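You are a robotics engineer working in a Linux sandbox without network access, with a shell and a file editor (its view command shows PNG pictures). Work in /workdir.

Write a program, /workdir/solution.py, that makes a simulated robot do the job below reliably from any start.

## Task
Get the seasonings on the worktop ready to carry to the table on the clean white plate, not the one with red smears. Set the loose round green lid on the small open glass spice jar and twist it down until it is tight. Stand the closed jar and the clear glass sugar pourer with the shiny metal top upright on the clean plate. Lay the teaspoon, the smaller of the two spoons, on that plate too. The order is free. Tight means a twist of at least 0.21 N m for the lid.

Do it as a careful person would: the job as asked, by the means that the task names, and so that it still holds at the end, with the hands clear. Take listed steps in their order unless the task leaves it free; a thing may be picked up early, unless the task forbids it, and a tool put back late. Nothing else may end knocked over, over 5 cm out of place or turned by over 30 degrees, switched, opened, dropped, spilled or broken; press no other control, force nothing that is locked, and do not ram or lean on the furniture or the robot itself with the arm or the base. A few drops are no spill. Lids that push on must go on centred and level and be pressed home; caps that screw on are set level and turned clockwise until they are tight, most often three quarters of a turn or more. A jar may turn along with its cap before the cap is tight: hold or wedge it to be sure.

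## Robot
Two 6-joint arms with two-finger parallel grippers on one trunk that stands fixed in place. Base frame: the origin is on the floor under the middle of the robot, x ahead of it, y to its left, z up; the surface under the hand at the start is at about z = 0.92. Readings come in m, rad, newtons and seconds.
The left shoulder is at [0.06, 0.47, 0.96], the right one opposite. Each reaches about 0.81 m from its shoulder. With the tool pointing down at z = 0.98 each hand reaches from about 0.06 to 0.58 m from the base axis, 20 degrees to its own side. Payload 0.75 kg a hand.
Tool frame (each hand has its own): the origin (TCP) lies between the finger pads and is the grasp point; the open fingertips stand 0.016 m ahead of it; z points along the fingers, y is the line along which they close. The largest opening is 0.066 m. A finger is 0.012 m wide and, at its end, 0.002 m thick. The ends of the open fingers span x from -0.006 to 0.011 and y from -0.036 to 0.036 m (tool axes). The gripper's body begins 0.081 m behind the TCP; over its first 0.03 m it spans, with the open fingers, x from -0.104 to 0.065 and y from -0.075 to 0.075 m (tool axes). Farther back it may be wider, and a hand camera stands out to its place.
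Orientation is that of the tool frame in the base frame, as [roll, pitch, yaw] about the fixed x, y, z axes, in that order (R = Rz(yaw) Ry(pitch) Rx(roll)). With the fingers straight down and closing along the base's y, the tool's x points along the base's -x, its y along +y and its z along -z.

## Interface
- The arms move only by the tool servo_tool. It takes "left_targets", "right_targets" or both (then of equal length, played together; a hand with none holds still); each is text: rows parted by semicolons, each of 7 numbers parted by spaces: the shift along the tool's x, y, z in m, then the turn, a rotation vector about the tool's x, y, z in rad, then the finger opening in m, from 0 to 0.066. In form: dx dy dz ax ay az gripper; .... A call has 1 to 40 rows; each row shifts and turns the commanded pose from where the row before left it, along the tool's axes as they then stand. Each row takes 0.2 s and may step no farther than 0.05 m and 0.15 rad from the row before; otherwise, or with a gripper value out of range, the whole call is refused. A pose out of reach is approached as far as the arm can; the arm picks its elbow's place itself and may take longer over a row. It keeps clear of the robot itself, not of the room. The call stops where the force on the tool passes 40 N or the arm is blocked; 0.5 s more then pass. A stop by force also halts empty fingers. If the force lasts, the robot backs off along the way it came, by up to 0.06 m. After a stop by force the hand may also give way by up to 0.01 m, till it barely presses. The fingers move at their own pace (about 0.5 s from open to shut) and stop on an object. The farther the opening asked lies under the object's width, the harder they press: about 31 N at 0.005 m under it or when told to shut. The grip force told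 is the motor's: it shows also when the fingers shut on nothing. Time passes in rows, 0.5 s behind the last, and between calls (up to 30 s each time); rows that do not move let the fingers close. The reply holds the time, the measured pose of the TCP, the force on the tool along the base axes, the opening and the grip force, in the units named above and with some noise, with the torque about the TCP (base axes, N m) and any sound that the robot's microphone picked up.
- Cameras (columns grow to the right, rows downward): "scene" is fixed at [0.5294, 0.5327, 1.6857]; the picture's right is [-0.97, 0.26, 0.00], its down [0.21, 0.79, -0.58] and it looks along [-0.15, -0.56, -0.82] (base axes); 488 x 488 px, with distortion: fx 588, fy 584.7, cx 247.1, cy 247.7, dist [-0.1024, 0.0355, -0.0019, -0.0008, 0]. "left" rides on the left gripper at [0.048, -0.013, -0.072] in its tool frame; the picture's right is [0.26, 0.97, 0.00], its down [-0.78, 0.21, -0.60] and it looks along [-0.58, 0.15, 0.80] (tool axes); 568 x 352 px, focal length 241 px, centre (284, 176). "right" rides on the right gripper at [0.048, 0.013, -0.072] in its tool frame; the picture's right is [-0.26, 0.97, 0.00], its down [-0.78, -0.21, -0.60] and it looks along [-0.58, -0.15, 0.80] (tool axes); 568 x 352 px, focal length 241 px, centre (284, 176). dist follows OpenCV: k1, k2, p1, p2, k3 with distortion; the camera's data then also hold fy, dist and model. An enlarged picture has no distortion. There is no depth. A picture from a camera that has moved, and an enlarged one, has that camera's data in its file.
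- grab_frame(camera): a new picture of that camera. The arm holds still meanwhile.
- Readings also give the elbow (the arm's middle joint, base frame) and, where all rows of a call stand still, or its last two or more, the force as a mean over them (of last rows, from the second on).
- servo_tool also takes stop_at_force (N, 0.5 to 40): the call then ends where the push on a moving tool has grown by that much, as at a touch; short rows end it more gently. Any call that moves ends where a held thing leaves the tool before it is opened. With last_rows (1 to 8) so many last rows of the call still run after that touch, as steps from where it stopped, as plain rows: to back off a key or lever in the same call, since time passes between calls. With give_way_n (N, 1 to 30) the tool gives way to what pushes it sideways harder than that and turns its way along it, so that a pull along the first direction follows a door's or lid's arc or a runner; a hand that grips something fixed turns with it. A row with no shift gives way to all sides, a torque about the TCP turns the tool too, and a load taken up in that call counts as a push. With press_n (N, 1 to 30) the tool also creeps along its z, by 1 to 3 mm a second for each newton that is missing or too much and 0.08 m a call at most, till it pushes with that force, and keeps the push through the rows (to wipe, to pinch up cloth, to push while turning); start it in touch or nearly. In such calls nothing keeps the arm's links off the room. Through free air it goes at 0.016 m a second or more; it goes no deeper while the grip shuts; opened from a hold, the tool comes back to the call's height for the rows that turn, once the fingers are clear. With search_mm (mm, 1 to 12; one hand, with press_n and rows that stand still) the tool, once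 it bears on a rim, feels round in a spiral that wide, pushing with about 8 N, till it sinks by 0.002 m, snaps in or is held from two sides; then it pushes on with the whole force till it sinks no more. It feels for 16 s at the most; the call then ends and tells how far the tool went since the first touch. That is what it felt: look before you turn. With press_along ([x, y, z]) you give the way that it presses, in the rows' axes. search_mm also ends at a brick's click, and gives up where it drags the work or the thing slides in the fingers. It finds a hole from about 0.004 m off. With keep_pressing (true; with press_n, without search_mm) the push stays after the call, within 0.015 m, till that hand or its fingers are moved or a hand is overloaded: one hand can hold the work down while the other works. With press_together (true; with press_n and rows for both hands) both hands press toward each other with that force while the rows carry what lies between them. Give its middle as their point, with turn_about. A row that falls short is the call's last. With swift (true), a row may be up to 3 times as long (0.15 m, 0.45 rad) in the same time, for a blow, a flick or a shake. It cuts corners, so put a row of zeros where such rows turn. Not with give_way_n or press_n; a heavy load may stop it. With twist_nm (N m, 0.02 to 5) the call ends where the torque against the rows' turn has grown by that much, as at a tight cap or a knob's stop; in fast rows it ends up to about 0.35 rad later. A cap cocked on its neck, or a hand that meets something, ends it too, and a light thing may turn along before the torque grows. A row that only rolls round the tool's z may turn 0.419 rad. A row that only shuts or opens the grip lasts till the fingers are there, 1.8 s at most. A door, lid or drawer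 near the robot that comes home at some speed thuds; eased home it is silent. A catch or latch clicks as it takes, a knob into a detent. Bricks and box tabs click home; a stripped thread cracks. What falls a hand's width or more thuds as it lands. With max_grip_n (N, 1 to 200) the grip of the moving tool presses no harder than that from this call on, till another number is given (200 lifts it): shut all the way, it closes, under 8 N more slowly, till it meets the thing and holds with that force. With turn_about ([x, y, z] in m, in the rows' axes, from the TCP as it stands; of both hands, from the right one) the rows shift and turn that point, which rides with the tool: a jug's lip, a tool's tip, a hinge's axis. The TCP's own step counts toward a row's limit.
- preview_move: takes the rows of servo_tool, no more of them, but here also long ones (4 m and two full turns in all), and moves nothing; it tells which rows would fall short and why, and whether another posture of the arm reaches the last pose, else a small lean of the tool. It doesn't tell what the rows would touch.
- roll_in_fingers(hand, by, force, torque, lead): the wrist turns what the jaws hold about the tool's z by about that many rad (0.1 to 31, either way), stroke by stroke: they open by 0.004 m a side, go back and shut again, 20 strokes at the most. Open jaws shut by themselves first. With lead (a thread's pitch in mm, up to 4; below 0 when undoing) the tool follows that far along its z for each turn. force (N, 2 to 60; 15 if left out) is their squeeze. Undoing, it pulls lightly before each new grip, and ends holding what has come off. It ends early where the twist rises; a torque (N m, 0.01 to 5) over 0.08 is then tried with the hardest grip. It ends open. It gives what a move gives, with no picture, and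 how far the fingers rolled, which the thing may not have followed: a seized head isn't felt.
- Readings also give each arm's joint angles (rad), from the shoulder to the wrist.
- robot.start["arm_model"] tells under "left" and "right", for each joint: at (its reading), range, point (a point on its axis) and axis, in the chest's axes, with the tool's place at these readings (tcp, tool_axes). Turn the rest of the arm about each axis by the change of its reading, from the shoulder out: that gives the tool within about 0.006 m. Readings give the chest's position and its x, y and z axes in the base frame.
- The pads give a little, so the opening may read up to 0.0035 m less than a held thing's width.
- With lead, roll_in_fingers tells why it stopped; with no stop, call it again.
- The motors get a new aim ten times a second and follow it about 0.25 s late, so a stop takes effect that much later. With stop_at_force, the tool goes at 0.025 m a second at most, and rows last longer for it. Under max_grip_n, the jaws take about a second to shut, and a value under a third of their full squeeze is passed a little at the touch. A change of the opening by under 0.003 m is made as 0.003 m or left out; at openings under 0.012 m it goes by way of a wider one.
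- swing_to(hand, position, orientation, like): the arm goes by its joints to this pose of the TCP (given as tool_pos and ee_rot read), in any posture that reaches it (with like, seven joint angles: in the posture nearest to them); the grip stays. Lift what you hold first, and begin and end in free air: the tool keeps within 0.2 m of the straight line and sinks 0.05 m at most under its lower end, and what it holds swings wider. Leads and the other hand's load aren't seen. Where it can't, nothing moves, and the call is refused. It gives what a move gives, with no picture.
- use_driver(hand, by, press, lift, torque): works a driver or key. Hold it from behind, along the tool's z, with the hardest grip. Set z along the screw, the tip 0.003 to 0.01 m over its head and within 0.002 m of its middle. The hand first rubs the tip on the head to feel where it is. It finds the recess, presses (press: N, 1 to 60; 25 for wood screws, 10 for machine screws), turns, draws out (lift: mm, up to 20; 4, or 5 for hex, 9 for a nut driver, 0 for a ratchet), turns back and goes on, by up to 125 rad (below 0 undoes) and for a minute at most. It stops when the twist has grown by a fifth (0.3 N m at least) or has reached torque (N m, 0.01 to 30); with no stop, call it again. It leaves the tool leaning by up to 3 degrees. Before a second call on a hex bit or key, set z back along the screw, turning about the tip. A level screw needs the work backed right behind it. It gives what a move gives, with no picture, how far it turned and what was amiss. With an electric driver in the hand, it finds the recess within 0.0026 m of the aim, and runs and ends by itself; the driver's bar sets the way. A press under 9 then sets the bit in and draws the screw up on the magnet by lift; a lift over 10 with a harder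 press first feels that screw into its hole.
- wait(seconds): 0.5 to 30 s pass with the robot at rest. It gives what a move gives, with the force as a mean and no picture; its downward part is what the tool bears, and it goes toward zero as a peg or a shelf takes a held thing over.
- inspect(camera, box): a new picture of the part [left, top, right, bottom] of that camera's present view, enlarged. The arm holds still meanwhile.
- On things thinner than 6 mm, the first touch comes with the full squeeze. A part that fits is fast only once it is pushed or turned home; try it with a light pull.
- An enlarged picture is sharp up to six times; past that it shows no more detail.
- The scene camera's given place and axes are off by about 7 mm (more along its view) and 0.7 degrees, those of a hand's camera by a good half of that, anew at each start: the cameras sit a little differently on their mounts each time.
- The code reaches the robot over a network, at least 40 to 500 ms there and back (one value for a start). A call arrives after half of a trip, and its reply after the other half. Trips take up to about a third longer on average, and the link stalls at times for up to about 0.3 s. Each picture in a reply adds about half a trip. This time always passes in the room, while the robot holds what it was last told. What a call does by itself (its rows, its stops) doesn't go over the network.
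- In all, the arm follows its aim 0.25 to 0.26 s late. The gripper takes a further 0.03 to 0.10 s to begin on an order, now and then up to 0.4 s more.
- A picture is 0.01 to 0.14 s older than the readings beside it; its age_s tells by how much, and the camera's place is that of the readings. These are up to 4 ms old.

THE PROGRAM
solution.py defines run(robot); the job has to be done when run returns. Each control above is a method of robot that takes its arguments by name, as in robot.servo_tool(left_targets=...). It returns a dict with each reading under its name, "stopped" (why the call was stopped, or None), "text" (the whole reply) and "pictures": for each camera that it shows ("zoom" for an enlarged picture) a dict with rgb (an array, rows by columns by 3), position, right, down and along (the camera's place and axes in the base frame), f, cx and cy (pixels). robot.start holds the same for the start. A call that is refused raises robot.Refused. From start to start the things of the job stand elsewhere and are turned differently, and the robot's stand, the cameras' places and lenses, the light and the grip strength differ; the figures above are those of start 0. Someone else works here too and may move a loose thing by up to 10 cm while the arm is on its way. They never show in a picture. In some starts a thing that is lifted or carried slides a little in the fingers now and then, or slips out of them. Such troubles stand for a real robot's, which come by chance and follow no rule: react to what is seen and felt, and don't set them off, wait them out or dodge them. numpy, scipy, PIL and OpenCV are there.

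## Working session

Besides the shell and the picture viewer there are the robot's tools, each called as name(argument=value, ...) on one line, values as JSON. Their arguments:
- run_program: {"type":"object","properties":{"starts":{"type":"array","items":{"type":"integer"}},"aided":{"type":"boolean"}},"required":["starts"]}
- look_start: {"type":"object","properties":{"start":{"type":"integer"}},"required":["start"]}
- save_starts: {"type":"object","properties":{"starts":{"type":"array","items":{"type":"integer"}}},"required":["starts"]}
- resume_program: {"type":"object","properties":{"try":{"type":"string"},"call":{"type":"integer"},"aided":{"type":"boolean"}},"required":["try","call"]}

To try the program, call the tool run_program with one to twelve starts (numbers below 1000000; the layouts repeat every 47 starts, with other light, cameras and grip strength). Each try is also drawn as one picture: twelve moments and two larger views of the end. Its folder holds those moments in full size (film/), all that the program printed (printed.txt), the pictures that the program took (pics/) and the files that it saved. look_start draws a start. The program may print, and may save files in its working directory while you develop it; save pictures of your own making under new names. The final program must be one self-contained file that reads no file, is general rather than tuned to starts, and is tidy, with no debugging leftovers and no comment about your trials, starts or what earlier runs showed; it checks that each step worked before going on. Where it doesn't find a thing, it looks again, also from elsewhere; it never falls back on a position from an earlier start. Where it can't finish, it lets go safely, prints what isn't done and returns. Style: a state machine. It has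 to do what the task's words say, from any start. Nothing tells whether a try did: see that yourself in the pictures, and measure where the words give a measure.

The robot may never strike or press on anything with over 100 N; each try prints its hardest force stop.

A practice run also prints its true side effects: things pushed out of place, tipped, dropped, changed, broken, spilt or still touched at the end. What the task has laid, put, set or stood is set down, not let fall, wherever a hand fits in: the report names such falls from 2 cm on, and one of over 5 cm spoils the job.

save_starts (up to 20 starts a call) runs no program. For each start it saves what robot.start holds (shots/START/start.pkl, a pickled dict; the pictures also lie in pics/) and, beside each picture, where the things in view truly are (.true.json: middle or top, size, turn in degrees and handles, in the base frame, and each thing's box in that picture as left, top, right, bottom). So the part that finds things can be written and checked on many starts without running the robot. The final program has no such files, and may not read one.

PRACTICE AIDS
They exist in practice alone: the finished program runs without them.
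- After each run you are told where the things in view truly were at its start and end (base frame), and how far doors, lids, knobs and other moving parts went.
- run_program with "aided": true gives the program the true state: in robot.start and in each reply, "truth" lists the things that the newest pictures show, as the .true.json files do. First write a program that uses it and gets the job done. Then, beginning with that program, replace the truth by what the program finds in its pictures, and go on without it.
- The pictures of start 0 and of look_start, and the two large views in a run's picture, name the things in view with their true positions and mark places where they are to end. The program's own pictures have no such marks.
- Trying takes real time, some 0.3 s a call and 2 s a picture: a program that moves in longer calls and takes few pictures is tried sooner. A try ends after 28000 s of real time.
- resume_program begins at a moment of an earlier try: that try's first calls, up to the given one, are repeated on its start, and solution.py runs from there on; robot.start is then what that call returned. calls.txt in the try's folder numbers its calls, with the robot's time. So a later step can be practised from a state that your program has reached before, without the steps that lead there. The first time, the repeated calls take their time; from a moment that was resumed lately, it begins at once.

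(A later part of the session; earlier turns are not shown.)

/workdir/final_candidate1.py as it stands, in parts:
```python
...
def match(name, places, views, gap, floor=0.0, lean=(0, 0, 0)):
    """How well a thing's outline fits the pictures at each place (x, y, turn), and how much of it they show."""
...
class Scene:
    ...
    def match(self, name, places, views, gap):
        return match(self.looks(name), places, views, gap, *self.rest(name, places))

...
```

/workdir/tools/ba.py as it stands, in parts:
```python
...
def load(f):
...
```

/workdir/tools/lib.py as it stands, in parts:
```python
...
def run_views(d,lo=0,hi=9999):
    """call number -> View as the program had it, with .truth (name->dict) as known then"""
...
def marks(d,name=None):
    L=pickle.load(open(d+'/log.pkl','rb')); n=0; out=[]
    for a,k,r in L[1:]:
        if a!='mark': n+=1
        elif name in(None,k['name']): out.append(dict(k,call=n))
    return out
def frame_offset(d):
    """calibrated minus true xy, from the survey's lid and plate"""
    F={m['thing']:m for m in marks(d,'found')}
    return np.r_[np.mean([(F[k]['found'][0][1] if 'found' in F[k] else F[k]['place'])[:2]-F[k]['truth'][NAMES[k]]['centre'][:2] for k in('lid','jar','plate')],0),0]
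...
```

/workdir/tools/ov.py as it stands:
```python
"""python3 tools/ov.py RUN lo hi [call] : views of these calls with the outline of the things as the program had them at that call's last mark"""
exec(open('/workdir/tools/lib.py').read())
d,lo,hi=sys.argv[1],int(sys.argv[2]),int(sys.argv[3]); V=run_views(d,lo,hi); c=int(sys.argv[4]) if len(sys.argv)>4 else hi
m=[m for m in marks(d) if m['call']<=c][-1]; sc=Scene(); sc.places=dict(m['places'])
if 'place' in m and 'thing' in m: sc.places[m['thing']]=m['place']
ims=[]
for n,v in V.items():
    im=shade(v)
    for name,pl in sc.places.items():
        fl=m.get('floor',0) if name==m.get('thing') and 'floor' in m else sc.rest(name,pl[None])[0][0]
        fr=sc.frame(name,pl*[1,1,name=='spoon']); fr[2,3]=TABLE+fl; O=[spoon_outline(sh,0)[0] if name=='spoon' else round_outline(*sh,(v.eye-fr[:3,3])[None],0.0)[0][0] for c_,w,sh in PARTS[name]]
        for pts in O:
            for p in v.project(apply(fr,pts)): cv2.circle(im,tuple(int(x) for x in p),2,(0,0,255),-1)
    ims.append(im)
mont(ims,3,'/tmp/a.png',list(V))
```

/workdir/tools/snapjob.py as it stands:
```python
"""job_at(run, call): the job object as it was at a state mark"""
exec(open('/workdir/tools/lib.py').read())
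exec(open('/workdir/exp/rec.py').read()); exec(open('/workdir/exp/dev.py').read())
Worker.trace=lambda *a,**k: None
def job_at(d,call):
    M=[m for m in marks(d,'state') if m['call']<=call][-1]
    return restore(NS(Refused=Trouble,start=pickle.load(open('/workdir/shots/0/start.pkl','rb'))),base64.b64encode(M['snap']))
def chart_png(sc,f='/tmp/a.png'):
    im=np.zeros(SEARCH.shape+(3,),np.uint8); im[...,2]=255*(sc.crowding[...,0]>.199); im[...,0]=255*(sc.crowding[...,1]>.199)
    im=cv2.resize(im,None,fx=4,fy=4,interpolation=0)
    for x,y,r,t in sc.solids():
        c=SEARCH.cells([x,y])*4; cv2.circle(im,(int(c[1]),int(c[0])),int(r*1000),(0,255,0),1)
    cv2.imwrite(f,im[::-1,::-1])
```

View /tmp/a.png

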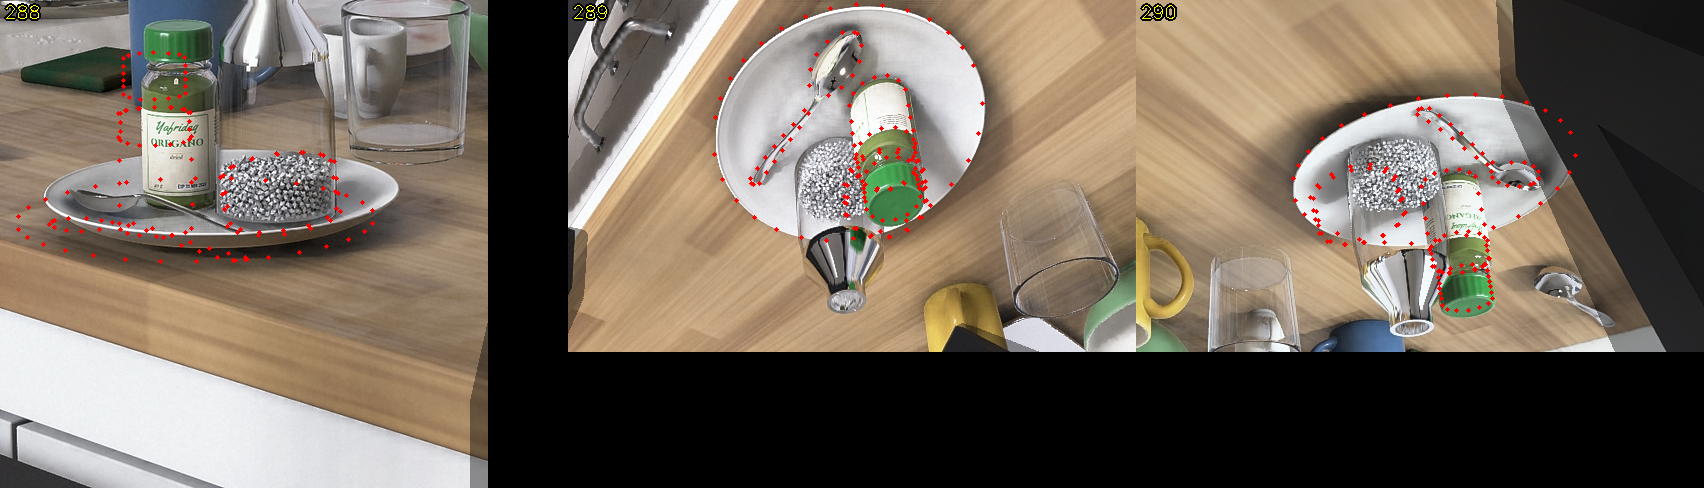

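```bash
cd /workdir && cat src/c_cal.py; cat tools/lib.py
```

```text
# ---------------------------------------------------------------- pictures

def blur(image, sigma):
    return cv2.GaussianBlur(image, (0, 0), sigma)


def sample(image, uv):
    """Bilinear values of an image at an array of pixel places; 0 outside."""
    flat = np.asarray(uv, np.float32).reshape(-1, 2)
    padded = np.zeros((-(-len(flat) // 1024) * 1024, 2), np.float32)
    padded[:len(flat)] = flat
    values = cv2.remap(image, padded.reshape(-1, 1024, 2), None, cv2.INTER_LINEAR)
    return values.reshape((-1,) + image.shape[2:])[:len(flat)].reshape(uv.shape[:-1] + image.shape[2:])


class Sheet:
    """A grid over the worktop: rows run along x, columns along y."""

    def __init__(self, step, x=(0.18, 0.82), y=(-0.56, 0.56)):
        self.step, self.origin = step, np.array([x[0], y[0]])
        self.shape = (round((x[1] - x[0]) / step), round((y[1] - y[0]) / step))

    def place(self, cells, height=0.0):
        xy = self.origin + self.step * np.asarray(cells, float)
        return np.concatenate([xy, np.full(xy.shape[:-1] + (1,), TABLE + height)], -1)

    def points(self, height=0.0):
        return self.place(np.moveaxis(np.indices(self.shape), 0, -1), height)

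    def cells(self, points):
        return (np.asarray(points)[..., :2] - self.origin) / self.step


def ramp(x, zero, one):
    return np.clip((x - zero) / (one - zero), 0, 1)


class View:
    """A picture, the place from which it was truly taken, and what its colours suggest."""

    def __init__(self, owner, picture, hidden=(), enlarged=False):
        self.owner, self.joints, self.rgb, self.enlarged = owner, owner.joints, np.asarray(picture["rgb"]), enlarged
        self.lens = np.array([[picture["f"], 0, picture["cx"]],
                              [0, picture.get("fy", picture["f"]), picture["cy"]], [0, 0, 1]])
        if picture.get("dist") is not None:
            self.rgb = cv2.undistort(self.rgb, self.lens, np.array(picture["dist"]))
        u, _, vt = np.linalg.svd(np.array([picture["right"], picture["down"], picture["along"]]).T)
        self.mount = np.linalg.inv(owner.tool_at(self.joints, 0 * owner.errors)) @ pose(picture["position"], u @ vt)
        self.slack = np.zeros(6)
        self.update()
        self.clear = np.ones(self.rgb.shape[:2], np.float32)
        self.clear = self.without(hidden).clear
        self.read_colours()

    def in_tool(self, errors):
        return pose(self.mount[:3, 3] + errors[6:9], rot(errors[9:12]) @ self.mount[:3, :3])

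    def model(self, errors):
        return self.owner.tool_at(self.joints, errors) @ self.in_tool(errors)

    def update(self):
        frame = self.model(self.owner.errors)
        self.eye, self.axes = frame[:3, 3] + self.slack[:3], rot(self.slack[3:]) @ frame[:3, :3]

    def box_round(self, points):
        """The part of the picture in which this view's camera now sees some points."""
        view = copy.copy(self)
        view.joints = self.owner.joints
        view.update()
        pixels, size = view.project(points), np.array(self.clear.shape[::-1])
        low = np.clip(pixels.min(0), 0, size - 80)
        return [int(v) for v in (*low, *np.clip(pixels.max(0), low + 80, size))]

    def without(self, bodies):
        """This view, less the parts of the picture that bodies with these corners cover."""
        view = copy.copy(self)
        view.clear = self.clear.copy()
        for corners in bodies:
            ahead = corners[(corners - self.eye) @ self.axes[:, 2] > 0.006]
            if len(ahead):
                hull = cv2.convexHull(self.project(ahead).astype(np.int32))
                cv2.fillConvexPoly(view.clear, hull, 0)
                cv2.polylines(view.clear, [hull], True, 0, 7)
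        return view

    def project(self, points):
        q = (np.asarray(points) - self.eye) @ (self.axes @ self.lens.T)
        return np.where(q[..., 2:] > 0.005, q[..., :2] / np.maximum(q[..., 2:], 0.005), -1000.0)

    def from_above(self, image, sheet, height=0.0):
        """The image as it falls on a level plane, on the sheet's grid."""
        plane = np.array([[0, sheet.step, sheet.origin[0]], [sheet.step, 0, sheet.origin[1]],
                          [0, 0, TABLE + height]])
        plane[:, 2] -= self.eye
        ahead = (np.arange(sheet.shape[0])[:, None] * (self.axes[:, 2] @ plane[:, 1])
                 + np.arange(sheet.shape[1]) * (self.axes[:, 2] @ plane[:, 0]) > -self.axes[:, 2] @ plane[:, 2])
        return ahead * cv2.warpPerspective(image, self.lens @ self.axes.T @ plane, sheet.shape[::-1],
                                           flags=cv2.INTER_LINEAR | cv2.WARP_INVERSE_MAP)

    def on_worktop(self):
        """The pixels that look at the middle of the worktop."""
        rows, columns = np.indices(self.clear.shape)
        rays = np.dstack([columns, rows, np.ones_like(rows)]) @ (self.axes @ np.linalg.inv(self.lens)).T
        hits = self.eye[:2] + rays[..., :2] * (TABLE - self.eye[2]) / np.minimum(rays[..., 2:], -0.001)
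        return (abs(hits - [0.5, 0]) < [0.22, 0.5]).all(2)

    def showing(self, colour, floor):
        """The rating for a colour; on the white plate, steel and sugar show by their texture instead."""
        return self.colours["busy" if colour == "grey" and floor > 0.004 else colour]

    def read_colours(self):
        """Rates each pixel from 0 to 1 for the colours of the job, with the wood as the colour standard."""
        red, light, blue = np.moveaxis(np.log(blur(self.rgb.astype(np.float32), 0.8) + 4), 2, 0)
        warm, green = red - blue, light - 0.67 * red - 0.33 * blue
        wood = (warm > 0.22) & (warm < 0.8) & (abs(green + 0.03) < 0.1) & (light > 4.3) & (self.clear > 0)
        wood &= self.on_worktop()
        if wood.mean() > 0.08:
            self.owner.wood = [float(np.median(x[wood])) for x in (warm, green, light)]
        warm, green, light = warm / self.owner.wood[0], green - self.owner.wood[1], light - self.owner.wood[2]
        plain = ramp(abs(green - 0.01), 0.15, 0.07)
        pale = plain * ramp(warm, 0.85, 0.25) * ramp(warm, -0.7, -0.4)
        white = pale * ramp(cv2.morphologyEx(light, cv2.MORPH_OPEN, np.ones((7, 7))), 0.1, 0.35)
        olive = ramp(green, 0.07, 0.19) * ramp(green, 0.48, 0.38) * ramp(warm, 0.2, 0.5) * ramp(warm, 2.0, 1.5)
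        edges = ramp(cv2.morphologyEx(light, cv2.MORPH_GRADIENT, np.ones((3, 3))), 0.1, 0.3)
        self.colours = {
            "busy": cv2.morphologyEx(edges, cv2.MORPH_CLOSE, cv2.getStructuringElement(cv2.MORPH_ELLIPSE, (7, 7))),
            "wood": plain * ramp(warm, 0.5, 0.75) * ramp(warm, 1.9, 1.5) * ramp(light, -0.9, -0.6),
            "white": white, "pale": pale, "grey": pale - white, "olive": olive,
            "jar": np.minimum(olive + pale * ramp(light, -0.15, 0.1), 1),
            "blue": ramp(warm, -0.3, -0.7),
            "green": ramp(green, 0.12, 0.5) * ramp(warm, -0.9, -0.6) * ramp(warm, 0.9, 0.6)}


# ---------------------------------------------------------------- self-calibration

GRAIN = Sheet(0.001)
SLACK_SPREAD = np.array([0.0002] * 3 + [0.0006] * 3)
# From coarse to fine: the grain's scales (mm), how far to search across and along it (mm), the matches' noise.
GRAIN_STAGES = [((2, 8), (36, 64), 0.003), ((2, 8), (10, 30), 0.001), ((1, 4), (4, 12), 0.0005), ((1, 4), (3, 8), 0.0003)]
FINGER_OUTLINE = np.array([[0.0164, -0.004], [0.0098, 0.016], [-0.0008, 0.016], [-0.004, -0.004]])


def grain(view, fine, coarse):
    """The wood's grain between two scales (mm) as seen from above, and where it shows."""
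    shown = view.from_above(view.colours["wood"] * view.clear, GRAIN) > 0.5
    near = np.zeros(GRAIN.shape, np.uint8)
    drop = view.eye[2] - TABLE
    cv2.circle(near, GRAIN.cells(view.eye).astype(int)[::-1].tolist(), int(min(2.5 * drop, 0.002 * view.lens[0, 0]) / GRAIN.step), 1, -1)
    mask = cv2.erode(near & shown, np.ones((7, 7), np.uint8)).astype(np.float32)
    grey = np.log(view.from_above(view.rgb[..., 1:].sum(2).astype(np.float32), GRAIN) + 10) * mask
    band = blur(grey, fine) / (blur(mask, fine) + 1e-4) - blur(grey, coarse) / (blur(mask, coarse) + 1e-4)
    band *= mask
    size = (6 * coarse + 1,) * 2
    return band / np.sqrt(cv2.blur(band * band, size) / (cv2.blur(mask, size) + 1e-4) + 1e-5), mask


def match_grain(first, second, reach, half=24):
    """Cells of one grain picture, their places in another, and how well those are fixed along y."""
    (a, mask_a), (b, mask_b) = first, second
    shared = cv2.blur(mask_a * mask_b, (2 * half, 2 * half))
    ri, rj = half + reach[0], half + reach[1]
    found = []
    for i, j in np.argwhere(shared[ri:-ri:28, rj:-rj:28] > 0.6) * 28 + (ri, rj):
        r = cv2.matchTemplate(b[i - ri:i + ri, j - rj:j + rj], a[i - half:i + half, j - half:j + half],
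                              cv2.TM_CCOEFF_NORMED)
        m, n = np.unravel_index(r.argmax(), r.shape)
        if r[m, n] < 0.55 or m in (0, len(r) - 1):
            continue
        bend_x = 2 * r[m, n] - r[m - 1, n] - r[m + 1, n] + 1e-9
        bend_y, dn = 0.0, 0.0
        if 2 <= n < r.shape[1] - 2:
            bend_y = (2 * r[m, n] - r[m, n - 2] - r[m, n + 2]) / 4 + 1e-9
            dn = (r[m, n + 2] - r[m, n - 2]) / (8 * bend_y)
        dm = (r[m + 1, n] - r[m - 1, n]) / (2 * bend_x)
        found.append((i, j, i + m + dm - reach[0], j + n + dn - reach[1], min(bend_y / bend_x, 1) ** 0.5))
    return np.array(found).reshape(-1, 5)


def hit_table(view, rays):
    """Where rays of a camera meet the worktop, and how that changes with the camera's pose."""
    d = rays @ view.axes.T
    d *= (TABLE - view.eye[2]) / d[:, 2:]
    by_shift = np.eye(3)[:2] - (d[:, :2] / d[:, 2:])[:, :, None] * UP
    return (view.eye + d)[:, :2], np.concatenate([by_shift, np.cross(d[:, None], by_shift)], 2)


def finger_pixels(view, mount, corners, opening):
    """Pixels of points (tool x, z) on the inner faces of the two fingers."""
    points = np.array([[[x, s * opening / 2, z] for x, z in corners] for s in (-1, 1)])
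    q = (points - mount[..., None, None, :3, 3]) @ (mount[..., None, :3, :3] @ view.lens.T)
    return q[..., :2] / q[..., 2:]


def find_fingertips(views):
    """Pixels of the open fingertips, which stand still in a hand's pictures while all else moves."""
    view = views[0]
    light = np.mean([np.minimum(v.rgb.max(2), 130) for v in views], 0).astype(np.float32)
    light = blur(light, 0.8)
    best = view.mount
    for step, gap in ((0.0016, 3.0), (0.0005, 1.5), (0.00015, 1.2)):
        mounts = np.array([shifted(best, step * np.array(s)) for s in itertools.product(range(-7, 8), repeat=3)])
        corners = finger_pixels(view, mounts, FINGER_OUTLINE, OPEN)
        edges = np.diff(corners, axis=2)
        normals = edges[..., ::-1] * np.array([[[1, -1]], [[-1, 1]]]) / np.linalg.norm(edges, axis=-1, keepdims=True)
        along = corners[:, :, :-1] + edges * np.linspace(0.1, 0.9, 9).reshape(-1, 1, 1, 1, 1)
        contrast = sample(light, along + gap * normals) - sample(light, along - gap * normals)
        best = mounts[contrast.sum((0, 2, 3)).argmax()]
    return finger_pixels(view, best, FINGER_OUTLINE[1:3], OPEN).mean(1)


def adjust(views, pairs, tips, noise):
    """One robust least-squares step on the arms' joint and camera errors; gives the share of good matches."""
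    owners = list(dict.fromkeys(view.owner for view in views))
    size = len(ERROR_SPREAD)
    own = {owner: slice(size * k, size * (k + 1)) for k, owner in enumerate(owners)}
    start = size * len(owners)
    state = np.concatenate([owner.errors for owner in owners] + [view.slack for view in views])
    weight = np.concatenate([owner.spread for owner in owners] + [SLACK_SPREAD] * len(views)) ** -2
    normal, gradient = np.diag(weight), -weight * state
    chains = np.zeros((len(views), 6, len(state)))
    for i, view in enumerate(views):
        chains[i, :, own[view.owner]] = jacobian(view.model, view.owner.errors)
        chains[i, :, start + 6 * i:start + 6 * i + 6] = np.eye(6)
    good = []
    for (i, j), (rays_i, rays_j, firm) in pairs.items():
        (a, by_i), (b, by_j) = hit_table(views[i], rays_i), hit_table(views[j], rays_j)
        w = np.c_[np.ones(len(firm)), firm] / noise
        good += list(abs(a - b)[:, 0] < 3 * noise)
        w /= np.sqrt(1 + ((a - b) * w) ** 2)
        rows = (by_i * w[..., None]).reshape(-1, 6) @ chains[i] - (by_j * w[..., None]).reshape(-1, 6) @ chains[j]
        normal += rows.T @ rows
        gradient -= rows.T @ ((a - b) * w).ravel()
    for arm in tips:
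        view = next(v for v in views if v.owner is arm)
        miss = np.array([(finger_pixels(view, view.in_tool(arm.errors + e), FINGER_OUTLINE[1:3], OPEN).mean(1)
                          - tips[arm]).ravel() for e in np.r_[np.zeros((1, size)), 1e-5 * np.eye(size)]]) / 0.7
        rows = (miss[1:] - miss[0]).T / 1e-5
        normal[own[arm], own[arm]] += rows.T @ rows
        gradient[own[arm]] -= rows.T @ miss[0]
    state += np.linalg.solve(normal, gradient)
    for owner in owners:
        owner.errors = state[own[owner]]
    for view, slack in zip(views, state[start:].reshape(-1, 6)):
        view.slack = slack
        view.update()
    return np.mean(good) if good else 0.0


def align(views, tips, stages):
    """Finds the errors of joints and camera mounts that make the wood's grain agree in the views."""
    share = 0.0
    for scales, reach, noise in stages:
        layers = [grain(view, *scales) for view in views]
        pairs = {}
        for i, j in itertools.combinations(range(len(views)), 2):
            found = match_grain(layers[i], layers[j], reach)
            if len(found) > 3:
                pairs[i, j] = ((GRAIN.place(found[:, :2]) - views[i].eye) @ views[i].axes,
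                               (GRAIN.place(found[:, 2:4]) - views[j].eye) @ views[j].axes, found[:, 4])
        for _ in range(8):
            share = adjust(views, pairs, tips, noise)
    return share


def calibrate(views, arms):
    """Calibrates each arm by itself, then all cameras together; tells whether the outcome is believable."""
    tips = {}
    for arm in arms:
        own = [view for view in views if view.owner is arm and not view.enlarged]
        tips[arm] = find_fingertips(own)
        align(own, {arm: tips[arm]}, GRAIN_STAGES[:3])
    for view in views:
        view.update()
    share = align(views, tips, GRAIN_STAGES)
    return share > 0.8 and all(max(abs(arm.errors / arm.spread)) < 4.5 for arm in arms)


import sys,glob,pickle,time,os
sys.path.insert(0,'/workdir/tools')
for f in sorted(glob.glob('/workdir/src/*.py')): exec(compile(open(f).read(),f,'exec'))
from mont import mont
from types import SimpleNamespace as NS
np.set_printoptions(suppress=True,linewidth=220,precision=2)
def bgr(i): return np.ascontiguousarray(i[...,::-1])
def load_log(d):
    """-> start, list of (name, kwargs, reply) with pictures decoded"""
    L=pickle.load(open(d+'/log.pkl','rb'))
    for n,k,r in L:
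        for p in (r.get('pictures') or {}).values() if isinstance(r,dict) else ():
            if 'png' in p: p['rgb']=cv2.imdecode(p.pop('png'),1)
    return L[0][2],L[1:]
def load_views(d):
    st,L=load_log(d); rb=NS(start=st); arms={h:Arm(rb,h) for h in SHOULDER}; V=[]
    for i,(n,k,r) in enumerate(L):
        if n in('grab_frame','inspect'):
            if k['camera'] in arms:
                a=arms[k['camera']]; v=View(a,list(r['pictures'].values())[0],a.finger_hulls()); v.truth=r.get('truth'); v.call=i; V.append(v)
        elif isinstance(r,dict) and 'left_tool_pos' in r:
            for a in arms.values(): a.note(r)
    return arms,V,L
def old_views(d):
    L=pickle.load(open(d+'/log.pkl','rb')); rb=NS(start=L[0][1]); arms={h:Arm(rb,h) for h in SHOULDER}; V=[]
    for t,r,e in L:
        if t=='pic': a=arms[e[0]]; a.note(e[2]); V.append(View(a,r['pictures'][e[0]],a.finger_hulls()))
    return arms,V,None
def cal_views(d,n=18):
    """calibrated views of a run (cached)"""
    old='006_' in d; arms,V,L=(old_views if old else load_views)(d); S=V if old else V[:n]
    if not os.path.exists(d+'/cal.pkl'):
        tips={a:find_fingertips([v for v in S if v.owner is a]) for a in arms.values()}
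        sh=calibrate(S,tips); pickle.dump(({h:a.errors for h,a in arms.items()},[v.slack for v in S],sh[0] if isinstance(sh,tuple) else sh),open(d+'/cal.pkl','wb'))
    E,K,sh=pickle.load(open(d+'/cal.pkl','rb'))
    for h in arms: arms[h].errors=E[h]
    for v,k in zip(S,K): v.slack=k
    for v in V: v.update()
    return arms,V,L
NAMES={'lid':'lid','jar':'spice jar','pourer':'sugar pourer','spoon':'teaspoon','plate':'side plate'}
def start_truth(d):
    s=int(d.rstrip('/').split('start')[-1])%47; T={}
    import json
    for c in ['scene','left','right']:
        for t in json.load(open(f'/workdir/shots/{s}/pics/000_{c}.true.json'))['things']: T.setdefault(t['name'],t)
    return {k:np.array([*T[n]['centre'][:2],np.radians(T[n]['yaw'])]) for k,n in NAMES.items() if n in T}
def lid_offset(V,lid):
    P=[]; lid=np.r_[lid[:2],0.929]
    for v in V:
        uv=v.project(lid)
        if not(30<uv[0]<540 and 25<uv[1]<320): continue
        f=v.rgb.astype(float); g=((f[...,1]>1.25*f[...,0])&(f[...,1]>1.25*f[...,2])).astype(np.uint8); k,lab,st,cen=cv2.connectedComponentsWithStats(g)
        i=lab[int(uv[1]),int(uv[0])]
        if i==0: continue
        ray=v.axes@np.linalg.inv(v.lens)@np.r_[cen[i],1]; P.append(v.eye+ray*(lid[2]-v.eye[2])/ray[2]-lid)
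    return np.r_[np.median(P,0)[:2],0]
def run_views(d,lo=0,hi=9999):
    """call number -> View as the program had it, with .truth (name->dict) as known then"""
    L=pickle.load(open(d+'/log.pkl','rb')); n=0; out={}; truth={}; ci=0
    for name,k,r in L:
        if name=='mark': continue
        for t in r.get('truth') or []: truth[t['name']]=t
        if name=='start': continue
        n+=1
        if 'view' in r and lo<=n<=hi:
            p=list(r['pictures'].values())[0]; p['rgb']=cv2.imdecode(p['png'],1); o=SceneCamera(); o.wood=list(r['view']['wood']); o.side=k['camera']
            v=View(o,p); v.eye,v.axes=r['view']['eye'],r['view']['axes']; v.clear=np.unpackbits(r['view']['clear'])[:v.clear.size].reshape(v.clear.shape).astype(np.float32)
            o.wood=list(r['view']['wood']); v.read_colours(); v.truth={a:truth[b] for a,b in NAMES.items() if b in truth}; v.side=k['camera']; v.call=n; out[n]=v
    return out
def marks(d,name=None):
    L=pickle.load(open(d+'/log.pkl','rb')); n=0; out=[]
    for a,k,r in L[1:]:
        if a!='mark': n+=1
        elif name in(None,k['name']): out.append(dict(k,call=n))
    return out
def frame_offset(d):
    """calibrated minus true xy, from the survey's lid and plate"""
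    F={m['thing']:m for m in marks(d,'found')}
    return np.r_[np.mean([(F[k]['found'][0][1] if 'found' in F[k] else F[k]['place'])[:2]-F[k]['truth'][NAMES[k]]['centre'][:2] for k in('lid','jar','plate')],0),0]
def shade(v): return (bgr(v.rgb)*(0.6+0.4*v.clear[...,None])).astype(np.uint8)
def survey_views(d):
    """uncalibrated survey views of a run, rebuilt with the present code"""
    L=pickle.load(open(d+'/log.pkl','rb')); rb=NS(start=L[0][2]); arms={h:Arm(rb,h) for h in SHOULDER}; own=dict(arms,scene=SceneCamera()); V=[]
    for n,k,r in L[1:]:
        if n=='mark':
            if k['name'] in('found','surveyed'): break
        elif n in('grab_frame','inspect'):
            p=dict(list(r['pictures'].values())[0]); p['rgb']=cv2.imdecode(p['png'],1); o=own[k['camera']]
            v=View(o,p,[h for a in arms.values() for h in a.finger_hulls()+([] if a is o else a.body_hulls())],n=='inspect'); v.zoom=n=='inspect'; V.append(v)
        elif 'left_tool_pos' in r:
            for a in arms.values(): a.note(r)
    return arms,V
def tips_of(arms,V): return {a:find_fingertips([v for v in V if v.owner is a and not v.zoom]) for a in arms.values()}
def frame_errors(d,V):
    T=start_truth(d); o={}
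    for side in('left','right'):
        W=[v for v in V if v.owner.side==side and not v.zoom]; f=find('spoon',W,T['spoon'],.07); o[side]=((f[0][1]-T['spoon'])[:2]*1e3).round(1) if f else None
    return o

def recal(d):
    arms,V=survey_views(d)
    if any(v.zoom for v in V): V=[v for v in V if v.zoom or v.owner.side!='scene']
    f=d+'/cal2.pkl'; own={v.owner.side:v.owner for v in V}
    if not os.path.exists(f):
        ok=calibrate(V,list(arms.values())); pickle.dump(({h:o.errors for h,o in own.items()},[v.slack for v in V],ok),open(f,'wb'))
    E,K,ok=pickle.load(open(f,'rb'))
    for h in own: own[h].errors=E[h]
    for v,k in zip(V,K): v.slack=k; v.update()
    return arms,V,ok
def mk(side,w,p):
    p=dict(p); p['rgb']=cv2.imdecode(p['png'],1); o=SceneCamera(); o.wood=list(w['wood']); o.side=side
    v=View(o,p); v.eye,v.axes=w['eye'],w['axes']; v.clear=np.unpackbits(w['clear'])[:v.clear.size].reshape(v.clear.shape).astype(np.float32); o.wood=list(w['wood']); v.read_colours(); return v
```

```bash
cd /workdir && grep -n "class SceneCamera" -A28 src/b_arm.py; grep -n "ERROR_SPREAD" src/*.py | head; cat exp/rec.py | head -70
cat > tools/scene_cal.py <<'EOF'
"""scene camera calibration per run: camera place, correction (mm, mrad), ray miss at true plate centre"""
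import warnings; warnings.simplefilter('ignore')
exec(open('/workdir/tools/snapjob.py').read())
for d in sys.argv[1:]:
    if not os.path.exists(d+'/log.pkl'): continue
    try:
        M=[m for m in marks(d,'state') if m['state']=='choose']
        j=job_at(d,M[0]['call'])
    except Exception as e: print(d,'skip'); continue
    st=pickle.load(open(d+'/log.pkl','rb'))[0][2]; p=st['pictures'].get('scene') if 'pictures' in st else None
    e=j.camera.errors
    print(d[5:], np.array(p['position']) if p else None, (e[6:9]*1e3).round(0), (e[9:12]*1e3).round(0), 'z',(e/j.camera.spread)[6:12].round(1), 'off',(frame_offset(d)*1e3)[:2].round(1))
EOF
python3 tools/scene_cal.py runs/02[2-9]* runs/03*
```

```text
20:class SceneCamera:
21-    """The fixed camera, treated like one on a hand that never moves."""
22-
23-    side, joints, width = "scene", None, 0.0
24-    spread = np.array([1e-6] * 6 + [0.008] * 3 + [0.012] * 3 + [1e-6] * 8)
25-
26-    def __init__(self):
27-        self.errors = np.zeros(len(self.spread))
28-        self.wood, self.plain_view = [0.44, -0.04, 5.0], None
29-
30-    @staticmethod
31-    def tool_at(joints, errors=None):
32-        return np.eye(4)
33-
34-
35-class Arm:
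36-    """One arm, steered in true poses: it allows for its own errors and for the friction in its joints."""
37-
38-    spread = ERROR_SPREAD
39-
40-    def __init__(self, robot, side):
41-        self.robot, self.side = robot, side
42-        self.errors = np.zeros(len(ERROR_SPREAD))
43-        self.grip, self.load = OPEN, 0.0
44-        self.wood, self.plain_view = [0.44, -0.04, 5.0], None
45-        self.note(robot.start)
46-        self.aim, self.adrift = self.joints, True
47-
48-    def note(self, reply):
src/b_arm.py:5:ERROR_SPREAD = np.array([0.012] * 3 + [0.045] * 3 + [0.004] * 3 + [0.005] * 3 + [0.001] * 3
src/b_arm.py:38:    spread = ERROR_SPREAD
src/b_arm.py:42:        self.errors = np.zeros(len(ERROR_SPREAD))
src/c_cal.py:214:    size = len(ERROR_SPREAD)


# ---- development only
import pickle, copy, traceback
np.set_printoptions(suppress=True, linewidth=200, precision=2)
LOG = []
def mark(name, **k): LOG.append(('mark', dict(k, name=name), {}))
class Rec:
    def __init__(s, robot):
        s.r = robot; s.start = robot.start; s.Refused = robot.Refused; s.truth = {}; s.keep('start', {}, robot.start)
    def keep(s, n, k, r):
        c = dict(r); c['pictures'] = {}
        for t in r.get('truth') or []: s.truth[t['name']] = t
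        if n != 'start':
            for cam, p in (r.get('pictures') or {}).items():
                p = dict(p); p['png'] = cv2.imencode('.png', np.asarray(p.pop('rgb')))[1]; c['pictures'][cam] = p
        LOG.append((n, k, c))
    def __getattr__(s, n):
        f = getattr(s.r, n)
        def call(**k):
            try: r = f(**k)
            except s.Refused as e:
                mark('refused', call_name=n, text=str(e), truth=s.truth, places={}, tools=[]); raise
            s.keep(n, k, r); return r
        return call
def recorded(f):
    def run(robot):
        try: f(Rec(robot))
        except Exception: print(traceback.format_exc()[-900:])
        finally: pickle.dump(LOG, open('log.pkl', 'wb'))
    return run
022_start23 None [ 0. -7. -7.] [  4. -11.   6.] z [ 0.  -0.8 -0.9  0.4 -0.9  0.5] off [-3.7 -1.5]
022_start24 None [ 5. -2.  0.] [ -2. -10.  13.] z [ 0.6 -0.2  0.1 -0.2 -0.9  1.1] off [-1.8 -3.4]
022_start27 None [-3. -9.  3.] [  8. -11.  -7.] z [-0.4 -1.1  0.3  0.7 -0.9 -0.6] off [-3.2  3. ]
022_start28 None [ 8. -2.  6.] [-3.  1.  7.] z [ 1.  -0.2  0.8 -0.3  0.1  0.6] off [ 1.5 -0.5]
022_start29 None [ -8. -10.   7.] [-6.  4. -7.] z [-1.  -1.2  0.9 -0.5  0.3 -0.6] off [2.7 1.6]
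022_start31 None [ 7. -2.  5.] [1. 4. 2.] z [ 0.8 -0.3  0.7  0.1  0.4  0.2] off [ 3.4 -1.8]
runs/023_start29 skip
024_start3 None [11.  1. 13.] [ 4. -8. 11.] z [ 1.4  0.1  1.6  0.3 -0.7  0.9] off [ 1.9 -2. ]
024_start32 None [ 1. 10. -3.] [-6. -8. -4.] z [ 0.2  1.3 -0.4 -0.5 -0.7 -0.4] off [-0.4  2. ]
024_start33 None [10. -3.  2.] [  5. -15.  10.] z [ 1.2 -0.4  0.3  0.4 -1.2  0.8] off [ 4.1 -1.6]
024_start34 None [ 5. -6.  4.] [ -4. -16.  -2.] z [ 0.6 -0.7  0.5 -0.3 -1.4 -0.1] off [3.9 2.7]
024_start37 None [-9.  5. -7.] [-2.  4.  8.] z [-1.2  0.6 -0.8 -0.2  0.3  0.7] off [-1.8  0.9]
024_start8 None [ 4.  7. -7.] [ 6. -2. -5.] z [ 0.5  0.9 -0.8  0.5 -0.2 -0.4] off [5.  2.3]Traceback (most recent call last):
  File "/workdir/tools/scene_cal.py", line 12, in <module>
    print(d[5:], np.array(p['position']) if p else None, (e[6:9]*1e3).round(0), (e[9:12]*1e3).round(0), 'z',(e/j.camera.spread)[6:12].round(1), 'off',(frame_offset(d)*1e3)[:2].round(1))
                                                                                                                                                       ~~~~~~~~~~~~^^^
  File "<string>", line 79, in frame_offset
KeyError: 'lid'
```

```bash
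cd /workdir && cat > tools/scene_cal.py <<'EOF'
"""scene camera calibration per run: camera place, correction (mm, mrad)"""
import warnings; warnings.simplefilter('ignore')
exec(open('/workdir/tools/snapjob.py').read())
for d in sys.argv[1:]:
    if not os.path.exists(d+'/log.pkl') or not marks(d,'found'): continue
    try:
        M=[m for m in marks(d,'state') if m['state']=='choose']
        j=job_at(d,M[0]['call'])
    except Exception as e: print(d,'skip'); continue
    v=list(run_views(d,M[0]['call']-2,M[0]['call']-2).values())[0]
    e=j.camera.errors; F={m['thing']:m for m in marks(d,'found')}
    # miss of the scene view at the found plate: best shift in the picture plane (mm)
    pl=F['plate']['place']; best=max(((match('plate',pl[None],[NS(**{**v.__dict__,'eye':v.eye+v.axes@[a,b,0],'project':None})] if 0 else [ (lambda w:(setattr(w,'eye',v.eye+v.axes@[a,b,0]),w)[1])(copy.copy(v))],.003)[0][0],a,b) for a in np.arange(-.024,.0241,.002) for b in np.arange(-.024,.0241,.002)))
    print(d[5:], v.side, v.eye.round(2), 'z',(e/j.camera.spread)[6:12].round(1), 'plate miss',np.round(np.array(best)*[100,1e3,1e3]))
EOF
python3 tools/scene_cal.py runs/02[4-9]* runs/03*
```

```text
024_start3 scene [0.59 0.48 1.71] z [ 1.4  0.1  1.6  0.3 -0.7  0.9] plate miss [ 58. -18.   4.]
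024_start32 scene [ 0.55 -0.5   1.56] z [ 0.2  1.3 -0.4 -0.5 -0.7 -0.4] plate miss [44. 10.  6.]
024_start33 scene [0.35 0.57 1.7 ] z [ 1.2 -0.4  0.3  0.4 -1.2  0.8] plate miss [ 75. -24.   2.]
024_start34 scene [ 0.84 -0.48  1.49] z [ 0.6 -0.7  0.5 -0.3 -1.4 -0.1] plate miss [44.  6. 14.]
024_start37 scene [0.74 0.74 1.49] z [-1.2  0.6 -0.8 -0.2  0.3  0.7] plate miss [81.  8.  2.]
024_start8 scene [ 0.62 -0.5   1.59] z [ 0.5  0.9 -0.8  0.5 -0.2 -0.4] plate miss [52. 12. -4.]
027_start12 scene [ 0.28 -0.9   1.69] z [ 0.1  0.3  0.2 -0.4  1.3 -0. ] plate miss [ 61. -10.   6.]
027_start35 scene [-0.29 -0.83  2.14] z [-0.1 -0.4  0.2 -0.1  0.5  0.3] plate miss [75. -8. 10.]
027_start36 scene [ 0.56 -0.77  1.84] z [-0.7  1.6 -1.3  0.3 -1.1  0. ] plate miss [59. 10.  0.]
027_start38 scene [-0.13 -0.7   1.77] z [-0.6  0.3 -0.5 -0.4  0.   0.5] plate miss [ 55. -10.  10.]
027_start39 scene [ 0.63 -0.66  1.51] z [ 0.4  0.9 -0.1 -0.2 -0.3  0.4] plate miss [61.  2.  2.]
027_start7 scene [0.42 0.92 1.7 ] z [ 0.5  0.4 -0.1  0.4 -0.7 -0.2] plate miss [74. -8.  8.]
028_start0 scene [0.53 0.53 1.69] z [ 0.8 -0.4  0.7 -0.1 -0.6 -0.6] plate miss [ 75. -10.  -2.]
028_start13 scene [0.22 0.64 1.77] z [-0.7  1.3  0.8 -0.5 -0.2 -0.9] plate miss [72.  8. -2.]
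028_start2 scene [ 0.69 -0.46  1.47] z [-1.7  1.1 -1.2  0.2  0.5  0.1] plate miss [ 36. -12.  -6.]
028_start21 scene [0.49 0.46 1.73] z [-0.7  0.3  0.1  0.8  0.3  0.6] plate miss [74. 10.  6.]
028_start22 scene [0.47 1.09 2.22] z [-0.3 -1.  -0.4  0.   0.2 -0.1] plate miss [76.  6. -4.]
028_start5 scene [-0.12 -0.01  1.51] z [-0.1  0.7  1.7  0.9 -0.3 -0.2] plate miss [ 57. -12. -12.]
029_start1 scene [0.3  0.61 1.67] z [ 0.9 -1.1 -1.   1.2  0.6  1.1] plate miss [76. -8. 10.]
029_start13 scene [0.22 0.64 1.77] z [-0.7  1.3  0.8 -0.5 -0.2 -0.9] plate miss [70.  8.  0.]
029_start17 scene [0.52 0.56 1.64] z [ 0.9  0.7 -0.5 -0.4  0.9  0.1] plate miss [74.  2.  2.]
029_start26 scene [ 0.24 -0.48  1.71] z [-0.8  0.2 -0.8  0.   0.3  0.1] plate miss [ 68. -12.   6.]
029_start4 scene [0.41 0.86 2.02] z [-0.8  0.6  0.1 -0.4 -0.   0.2] plate miss [71.  4. -4.]
029_start9 scene [0.5  0.63 1.6 ] z [ 0.2 -0.8 -0.5  0.9 -0.7 -0.4] plate miss [79. -4.  8.]
031_start0 scene [0.53 0.53 1.69] z [ 0.8 -0.4  0.7 -0.1 -0.6 -0.6] plate miss [ 76. -10.  -2.]
031_start13 scene [0.22 0.64 1.77] z [-0.7  1.3  0.8 -0.5 -0.2 -0.9] plate miss [70.  8. -2.]
031_start2 scene [ 0.69 -0.46  1.47] z [-1.7  1.1 -1.2  0.2  0.5  0.1] plate miss [ 37. -12.  -6.]
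031_start21 scene [0.49 0.46 1.73] z [-0.7  0.4  0.1  0.8  0.3  0.6] plate miss [74. 10.  6.]
031_start30 scene [-0.19  0.58  1.37] z [ 0.2  1.1 -0.5  0.7  0.6  0. ] plate miss [62. -8. 16.]
031_start5 scene [-0.12 -0.01  1.51] z [-0.   0.6  1.6  0.9 -0.3 -0.1] plate miss [ 59. -14. -10.]
032_start100 scene [-0.37 -0.93  2.03] z [-0.3 -0.8 -0.6  0.3 -1.1 -0. ] plate miss [ 70.  14. -10.]
032_start101 scene [0.5  0.45 1.69] z [ 0.8 -0.7  0.8  0.9  0.8 -0.1] plate miss [71.  0.  0.]
032_start102 scene [ 0.76 -0.48  1.53] z [ 0.2 -0.1  0.2  0.3 -0.9 -0.7] plate miss [48. 16.  2.]
032_start103 scene [0.54 0.55 1.66] z [ 0.9  0.4 -0.5 -1.1 -1.   0.8] plate miss [ 83. -20.   0.]
032_start104 scene [0.38 0.51 1.73] z [ 0.9 -0.8  1.   0.3  0.1 -0.7] plate miss [76. -4. -6.]
032_start105 scene [0.66 0.51 1.59] z [ 0.2  0.4  0.8 -0.2 -1.3  0.1] plate miss [ 71. -10.   6.]
033_start108 scene [ 0.76 -0.47  1.54] z [ 1.1 -0.2 -0.2 -0.3 -0.2 -0.3] plate miss [48. 12. 12.]
033_start109 scene [ 0.55 -0.53  1.59] z [-0.7  0.6  0.1 -0.4 -0.9  0.4] plate miss [58. -2.  2.]
033_start110 scene [ 0.48 -0.91  1.7 ] z [-0.5  1.2 -0.7 -0.6 -0.4 -0.4] plate miss [62.  4. 10.]
033_start112 scene [-0.04 -0.5   1.55] z [-1.2 -1.4  0.5 -0.1 -1.6 -0.2] plate miss [58. 12. -2.]
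033_start113 scene [ 0.59 -0.9   2.27] z [ 0.3 -0.5  0.7 -0.6 -1.1  0.1] plate miss [65. 12. 18.]
033_start114 scene [0.48 0.4  1.72] z [ 0.4  2.   1.3 -0.5  0.8  0.6] plate miss [53.  6.  4.]
034_start117 scene [0.55 0.99 1.68] z [-0.8 -0.9 -1.4  0.  -0.2 -0.1] plate miss [75.  4.  4.]
034_start118 scene [0.5  0.67 1.61] z [-0.1 -1.7 -0.3 -0.8  0.5 -0. ] plate miss [ 76.   0. -18.]
034_start119 scene [-0.75 -1.09  1.35] z [0. 0. 0. 0. 0. 0.] plate miss [ 32. -12.  16.]
034_start121 scene [-0.08 -0.94  2.12] z [ 0.5  0.4 -1.1 -0.6 -0.1 -0.7] plate miss [68. 18. 14.]
034_start122 scene [0.2  0.68 1.67] z [ 0.1  0.1 -0.4  0.7 -0.4 -0. ] plate miss [74. -4. 10.]
034_start123 scene [-0.14 -0.59  1.83] z [-0.8 -1.4  0.8  1.1 -0.8  0.1] plate miss [67.  0.  0.]
```

```bash
cd /workdir && python3 - <<'EOF'
import json,numpy as np
for s in range(40):
    j=json.load(open(f'shots/{s}/pics/000_scene.json')); p=np.array(j['position']); 
    d=np.linalg.norm(p[:2]-[.45,0]); print(s,p.round(2),'f',round(j.get('f',0)),'dist %.2f drop %.2f elev %.0f'%(d,p[2]-.92,np.degrees(np.arctan2(p[2]-.92,d))), end=' | ' if s%2==0 else '\n')
EOF
python3 tools/ov.py runs/034_start119 389 398 401
```

```text
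0 [0.53 0.53 1.69] f 588 dist 0.54 drop 0.77 elev 55 | 1 [0.3  0.61 1.67] f 484 dist 0.62 drop 0.75 elev 50
2 [ 0.69 -0.46  1.47] f 505 dist 0.52 drop 0.55 elev 47 | 3 [0.59 0.48 1.71] f 463 dist 0.50 drop 0.79 elev 58
4 [0.41 0.86 2.02] f 588 dist 0.87 drop 1.10 elev 52 | 5 [-0.12 -0.01  1.51] f 256 dist 0.57 drop 0.59 elev 46
6 [-0.11  0.89  1.63] f 588 dist 1.05 drop 0.71 elev 34 | 7 [0.42 0.92 1.7 ] f 588 dist 0.92 drop 0.78 elev 40
8 [ 0.62 -0.5   1.59] f 515 dist 0.53 drop 0.67 elev 52 | 9 [0.5  0.63 1.6 ] f 531 dist 0.63 drop 0.68 elev 47
10 [0.32 0.53 1.72] f 463 dist 0.54 drop 0.80 elev 56 | 11 [0.63 0.58 1.52] f 528 dist 0.61 drop 0.60 elev 45
12 [ 0.28 -0.9   1.69] f 588 dist 0.92 drop 0.77 elev 40 | 13 [0.22 0.64 1.77] f 588 dist 0.68 drop 0.85 elev 51
14 [0.54 0.51 1.61] f 463 dist 0.52 drop 0.69 elev 53 | 15 [0.52 0.54 1.63] f 428 dist 0.55 drop 0.71 elev 53
16 [0.39 0.66 1.64] f 493 dist 0.66 drop 0.72 elev 47 | 17 [0.52 0.56 1.64] f 540 dist 0.57 drop 0.72 elev 52
18 [-0.5  -1.05  1.82] f 588 dist 1.42 drop 0.90 elev 32 | 19 [0.41 0.91 1.8 ] f 588 dist 0.91 drop 0.88 elev 44
20 [0.7  0.69 1.57] f 588 dist 0.74 drop 0.65 elev 41 | 21 [0.49 0.46 1.73] f 410 dist 0.47 drop 0.81 elev 60
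22 [0.47 1.09 2.22] f 588 dist 1.09 drop 1.30 elev 50 | 23 [ 0.3  -0.63  1.52] f 455 dist 0.64 drop 0.60 elev 43
24 [ 0.52 -1.12  2.14] f 588 dist 1.12 drop 1.22 elev 47 | 25 [-0.27 -0.49  1.33] f 438 dist 0.88 drop 0.41 elev 25
26 [ 0.24 -0.48  1.71] f 434 dist 0.52 drop 0.79 elev 57 | 27 [ 0.25 -0.57  1.49] f 535 dist 0.60 drop 0.57 elev 43
28 [0.76 0.72 1.51] f 411 dist 0.78 drop 0.59 elev 37 | 29 [ 0.19 -0.46  1.61] f 498 dist 0.53 drop 0.69 elev 52
30 [-0.19  0.58  1.37] f 574 dist 0.86 drop 0.45 elev 28 | 31 [0.52 0.77 1.87] f 588 dist 0.77 drop 0.95 elev 51
32 [ 0.55 -0.5   1.56] f 476 dist 0.52 drop 0.64 elev 51 | 33 [0.35 0.57 1.7 ] f 459 dist 0.58 drop 0.78 elev 54
34 [ 0.84 -0.48  1.49] f 502 dist 0.62 drop 0.57 elev 43 | 35 [-0.29 -0.83  2.14] f 588 dist 1.11 drop 1.22 elev 48
36 [ 0.56 -0.77  1.84] f 588 dist 0.78 drop 0.92 elev 50 | 37 [0.74 0.74 1.49] f 481 dist 0.80 drop 0.57 elev 36
38 [-0.13 -0.7   1.77] f 588 dist 0.91 drop 0.85 elev 43 | 39 [ 0.63 -0.66  1.51] f 502 dist 0.68 drop 0.59 elev 41
```

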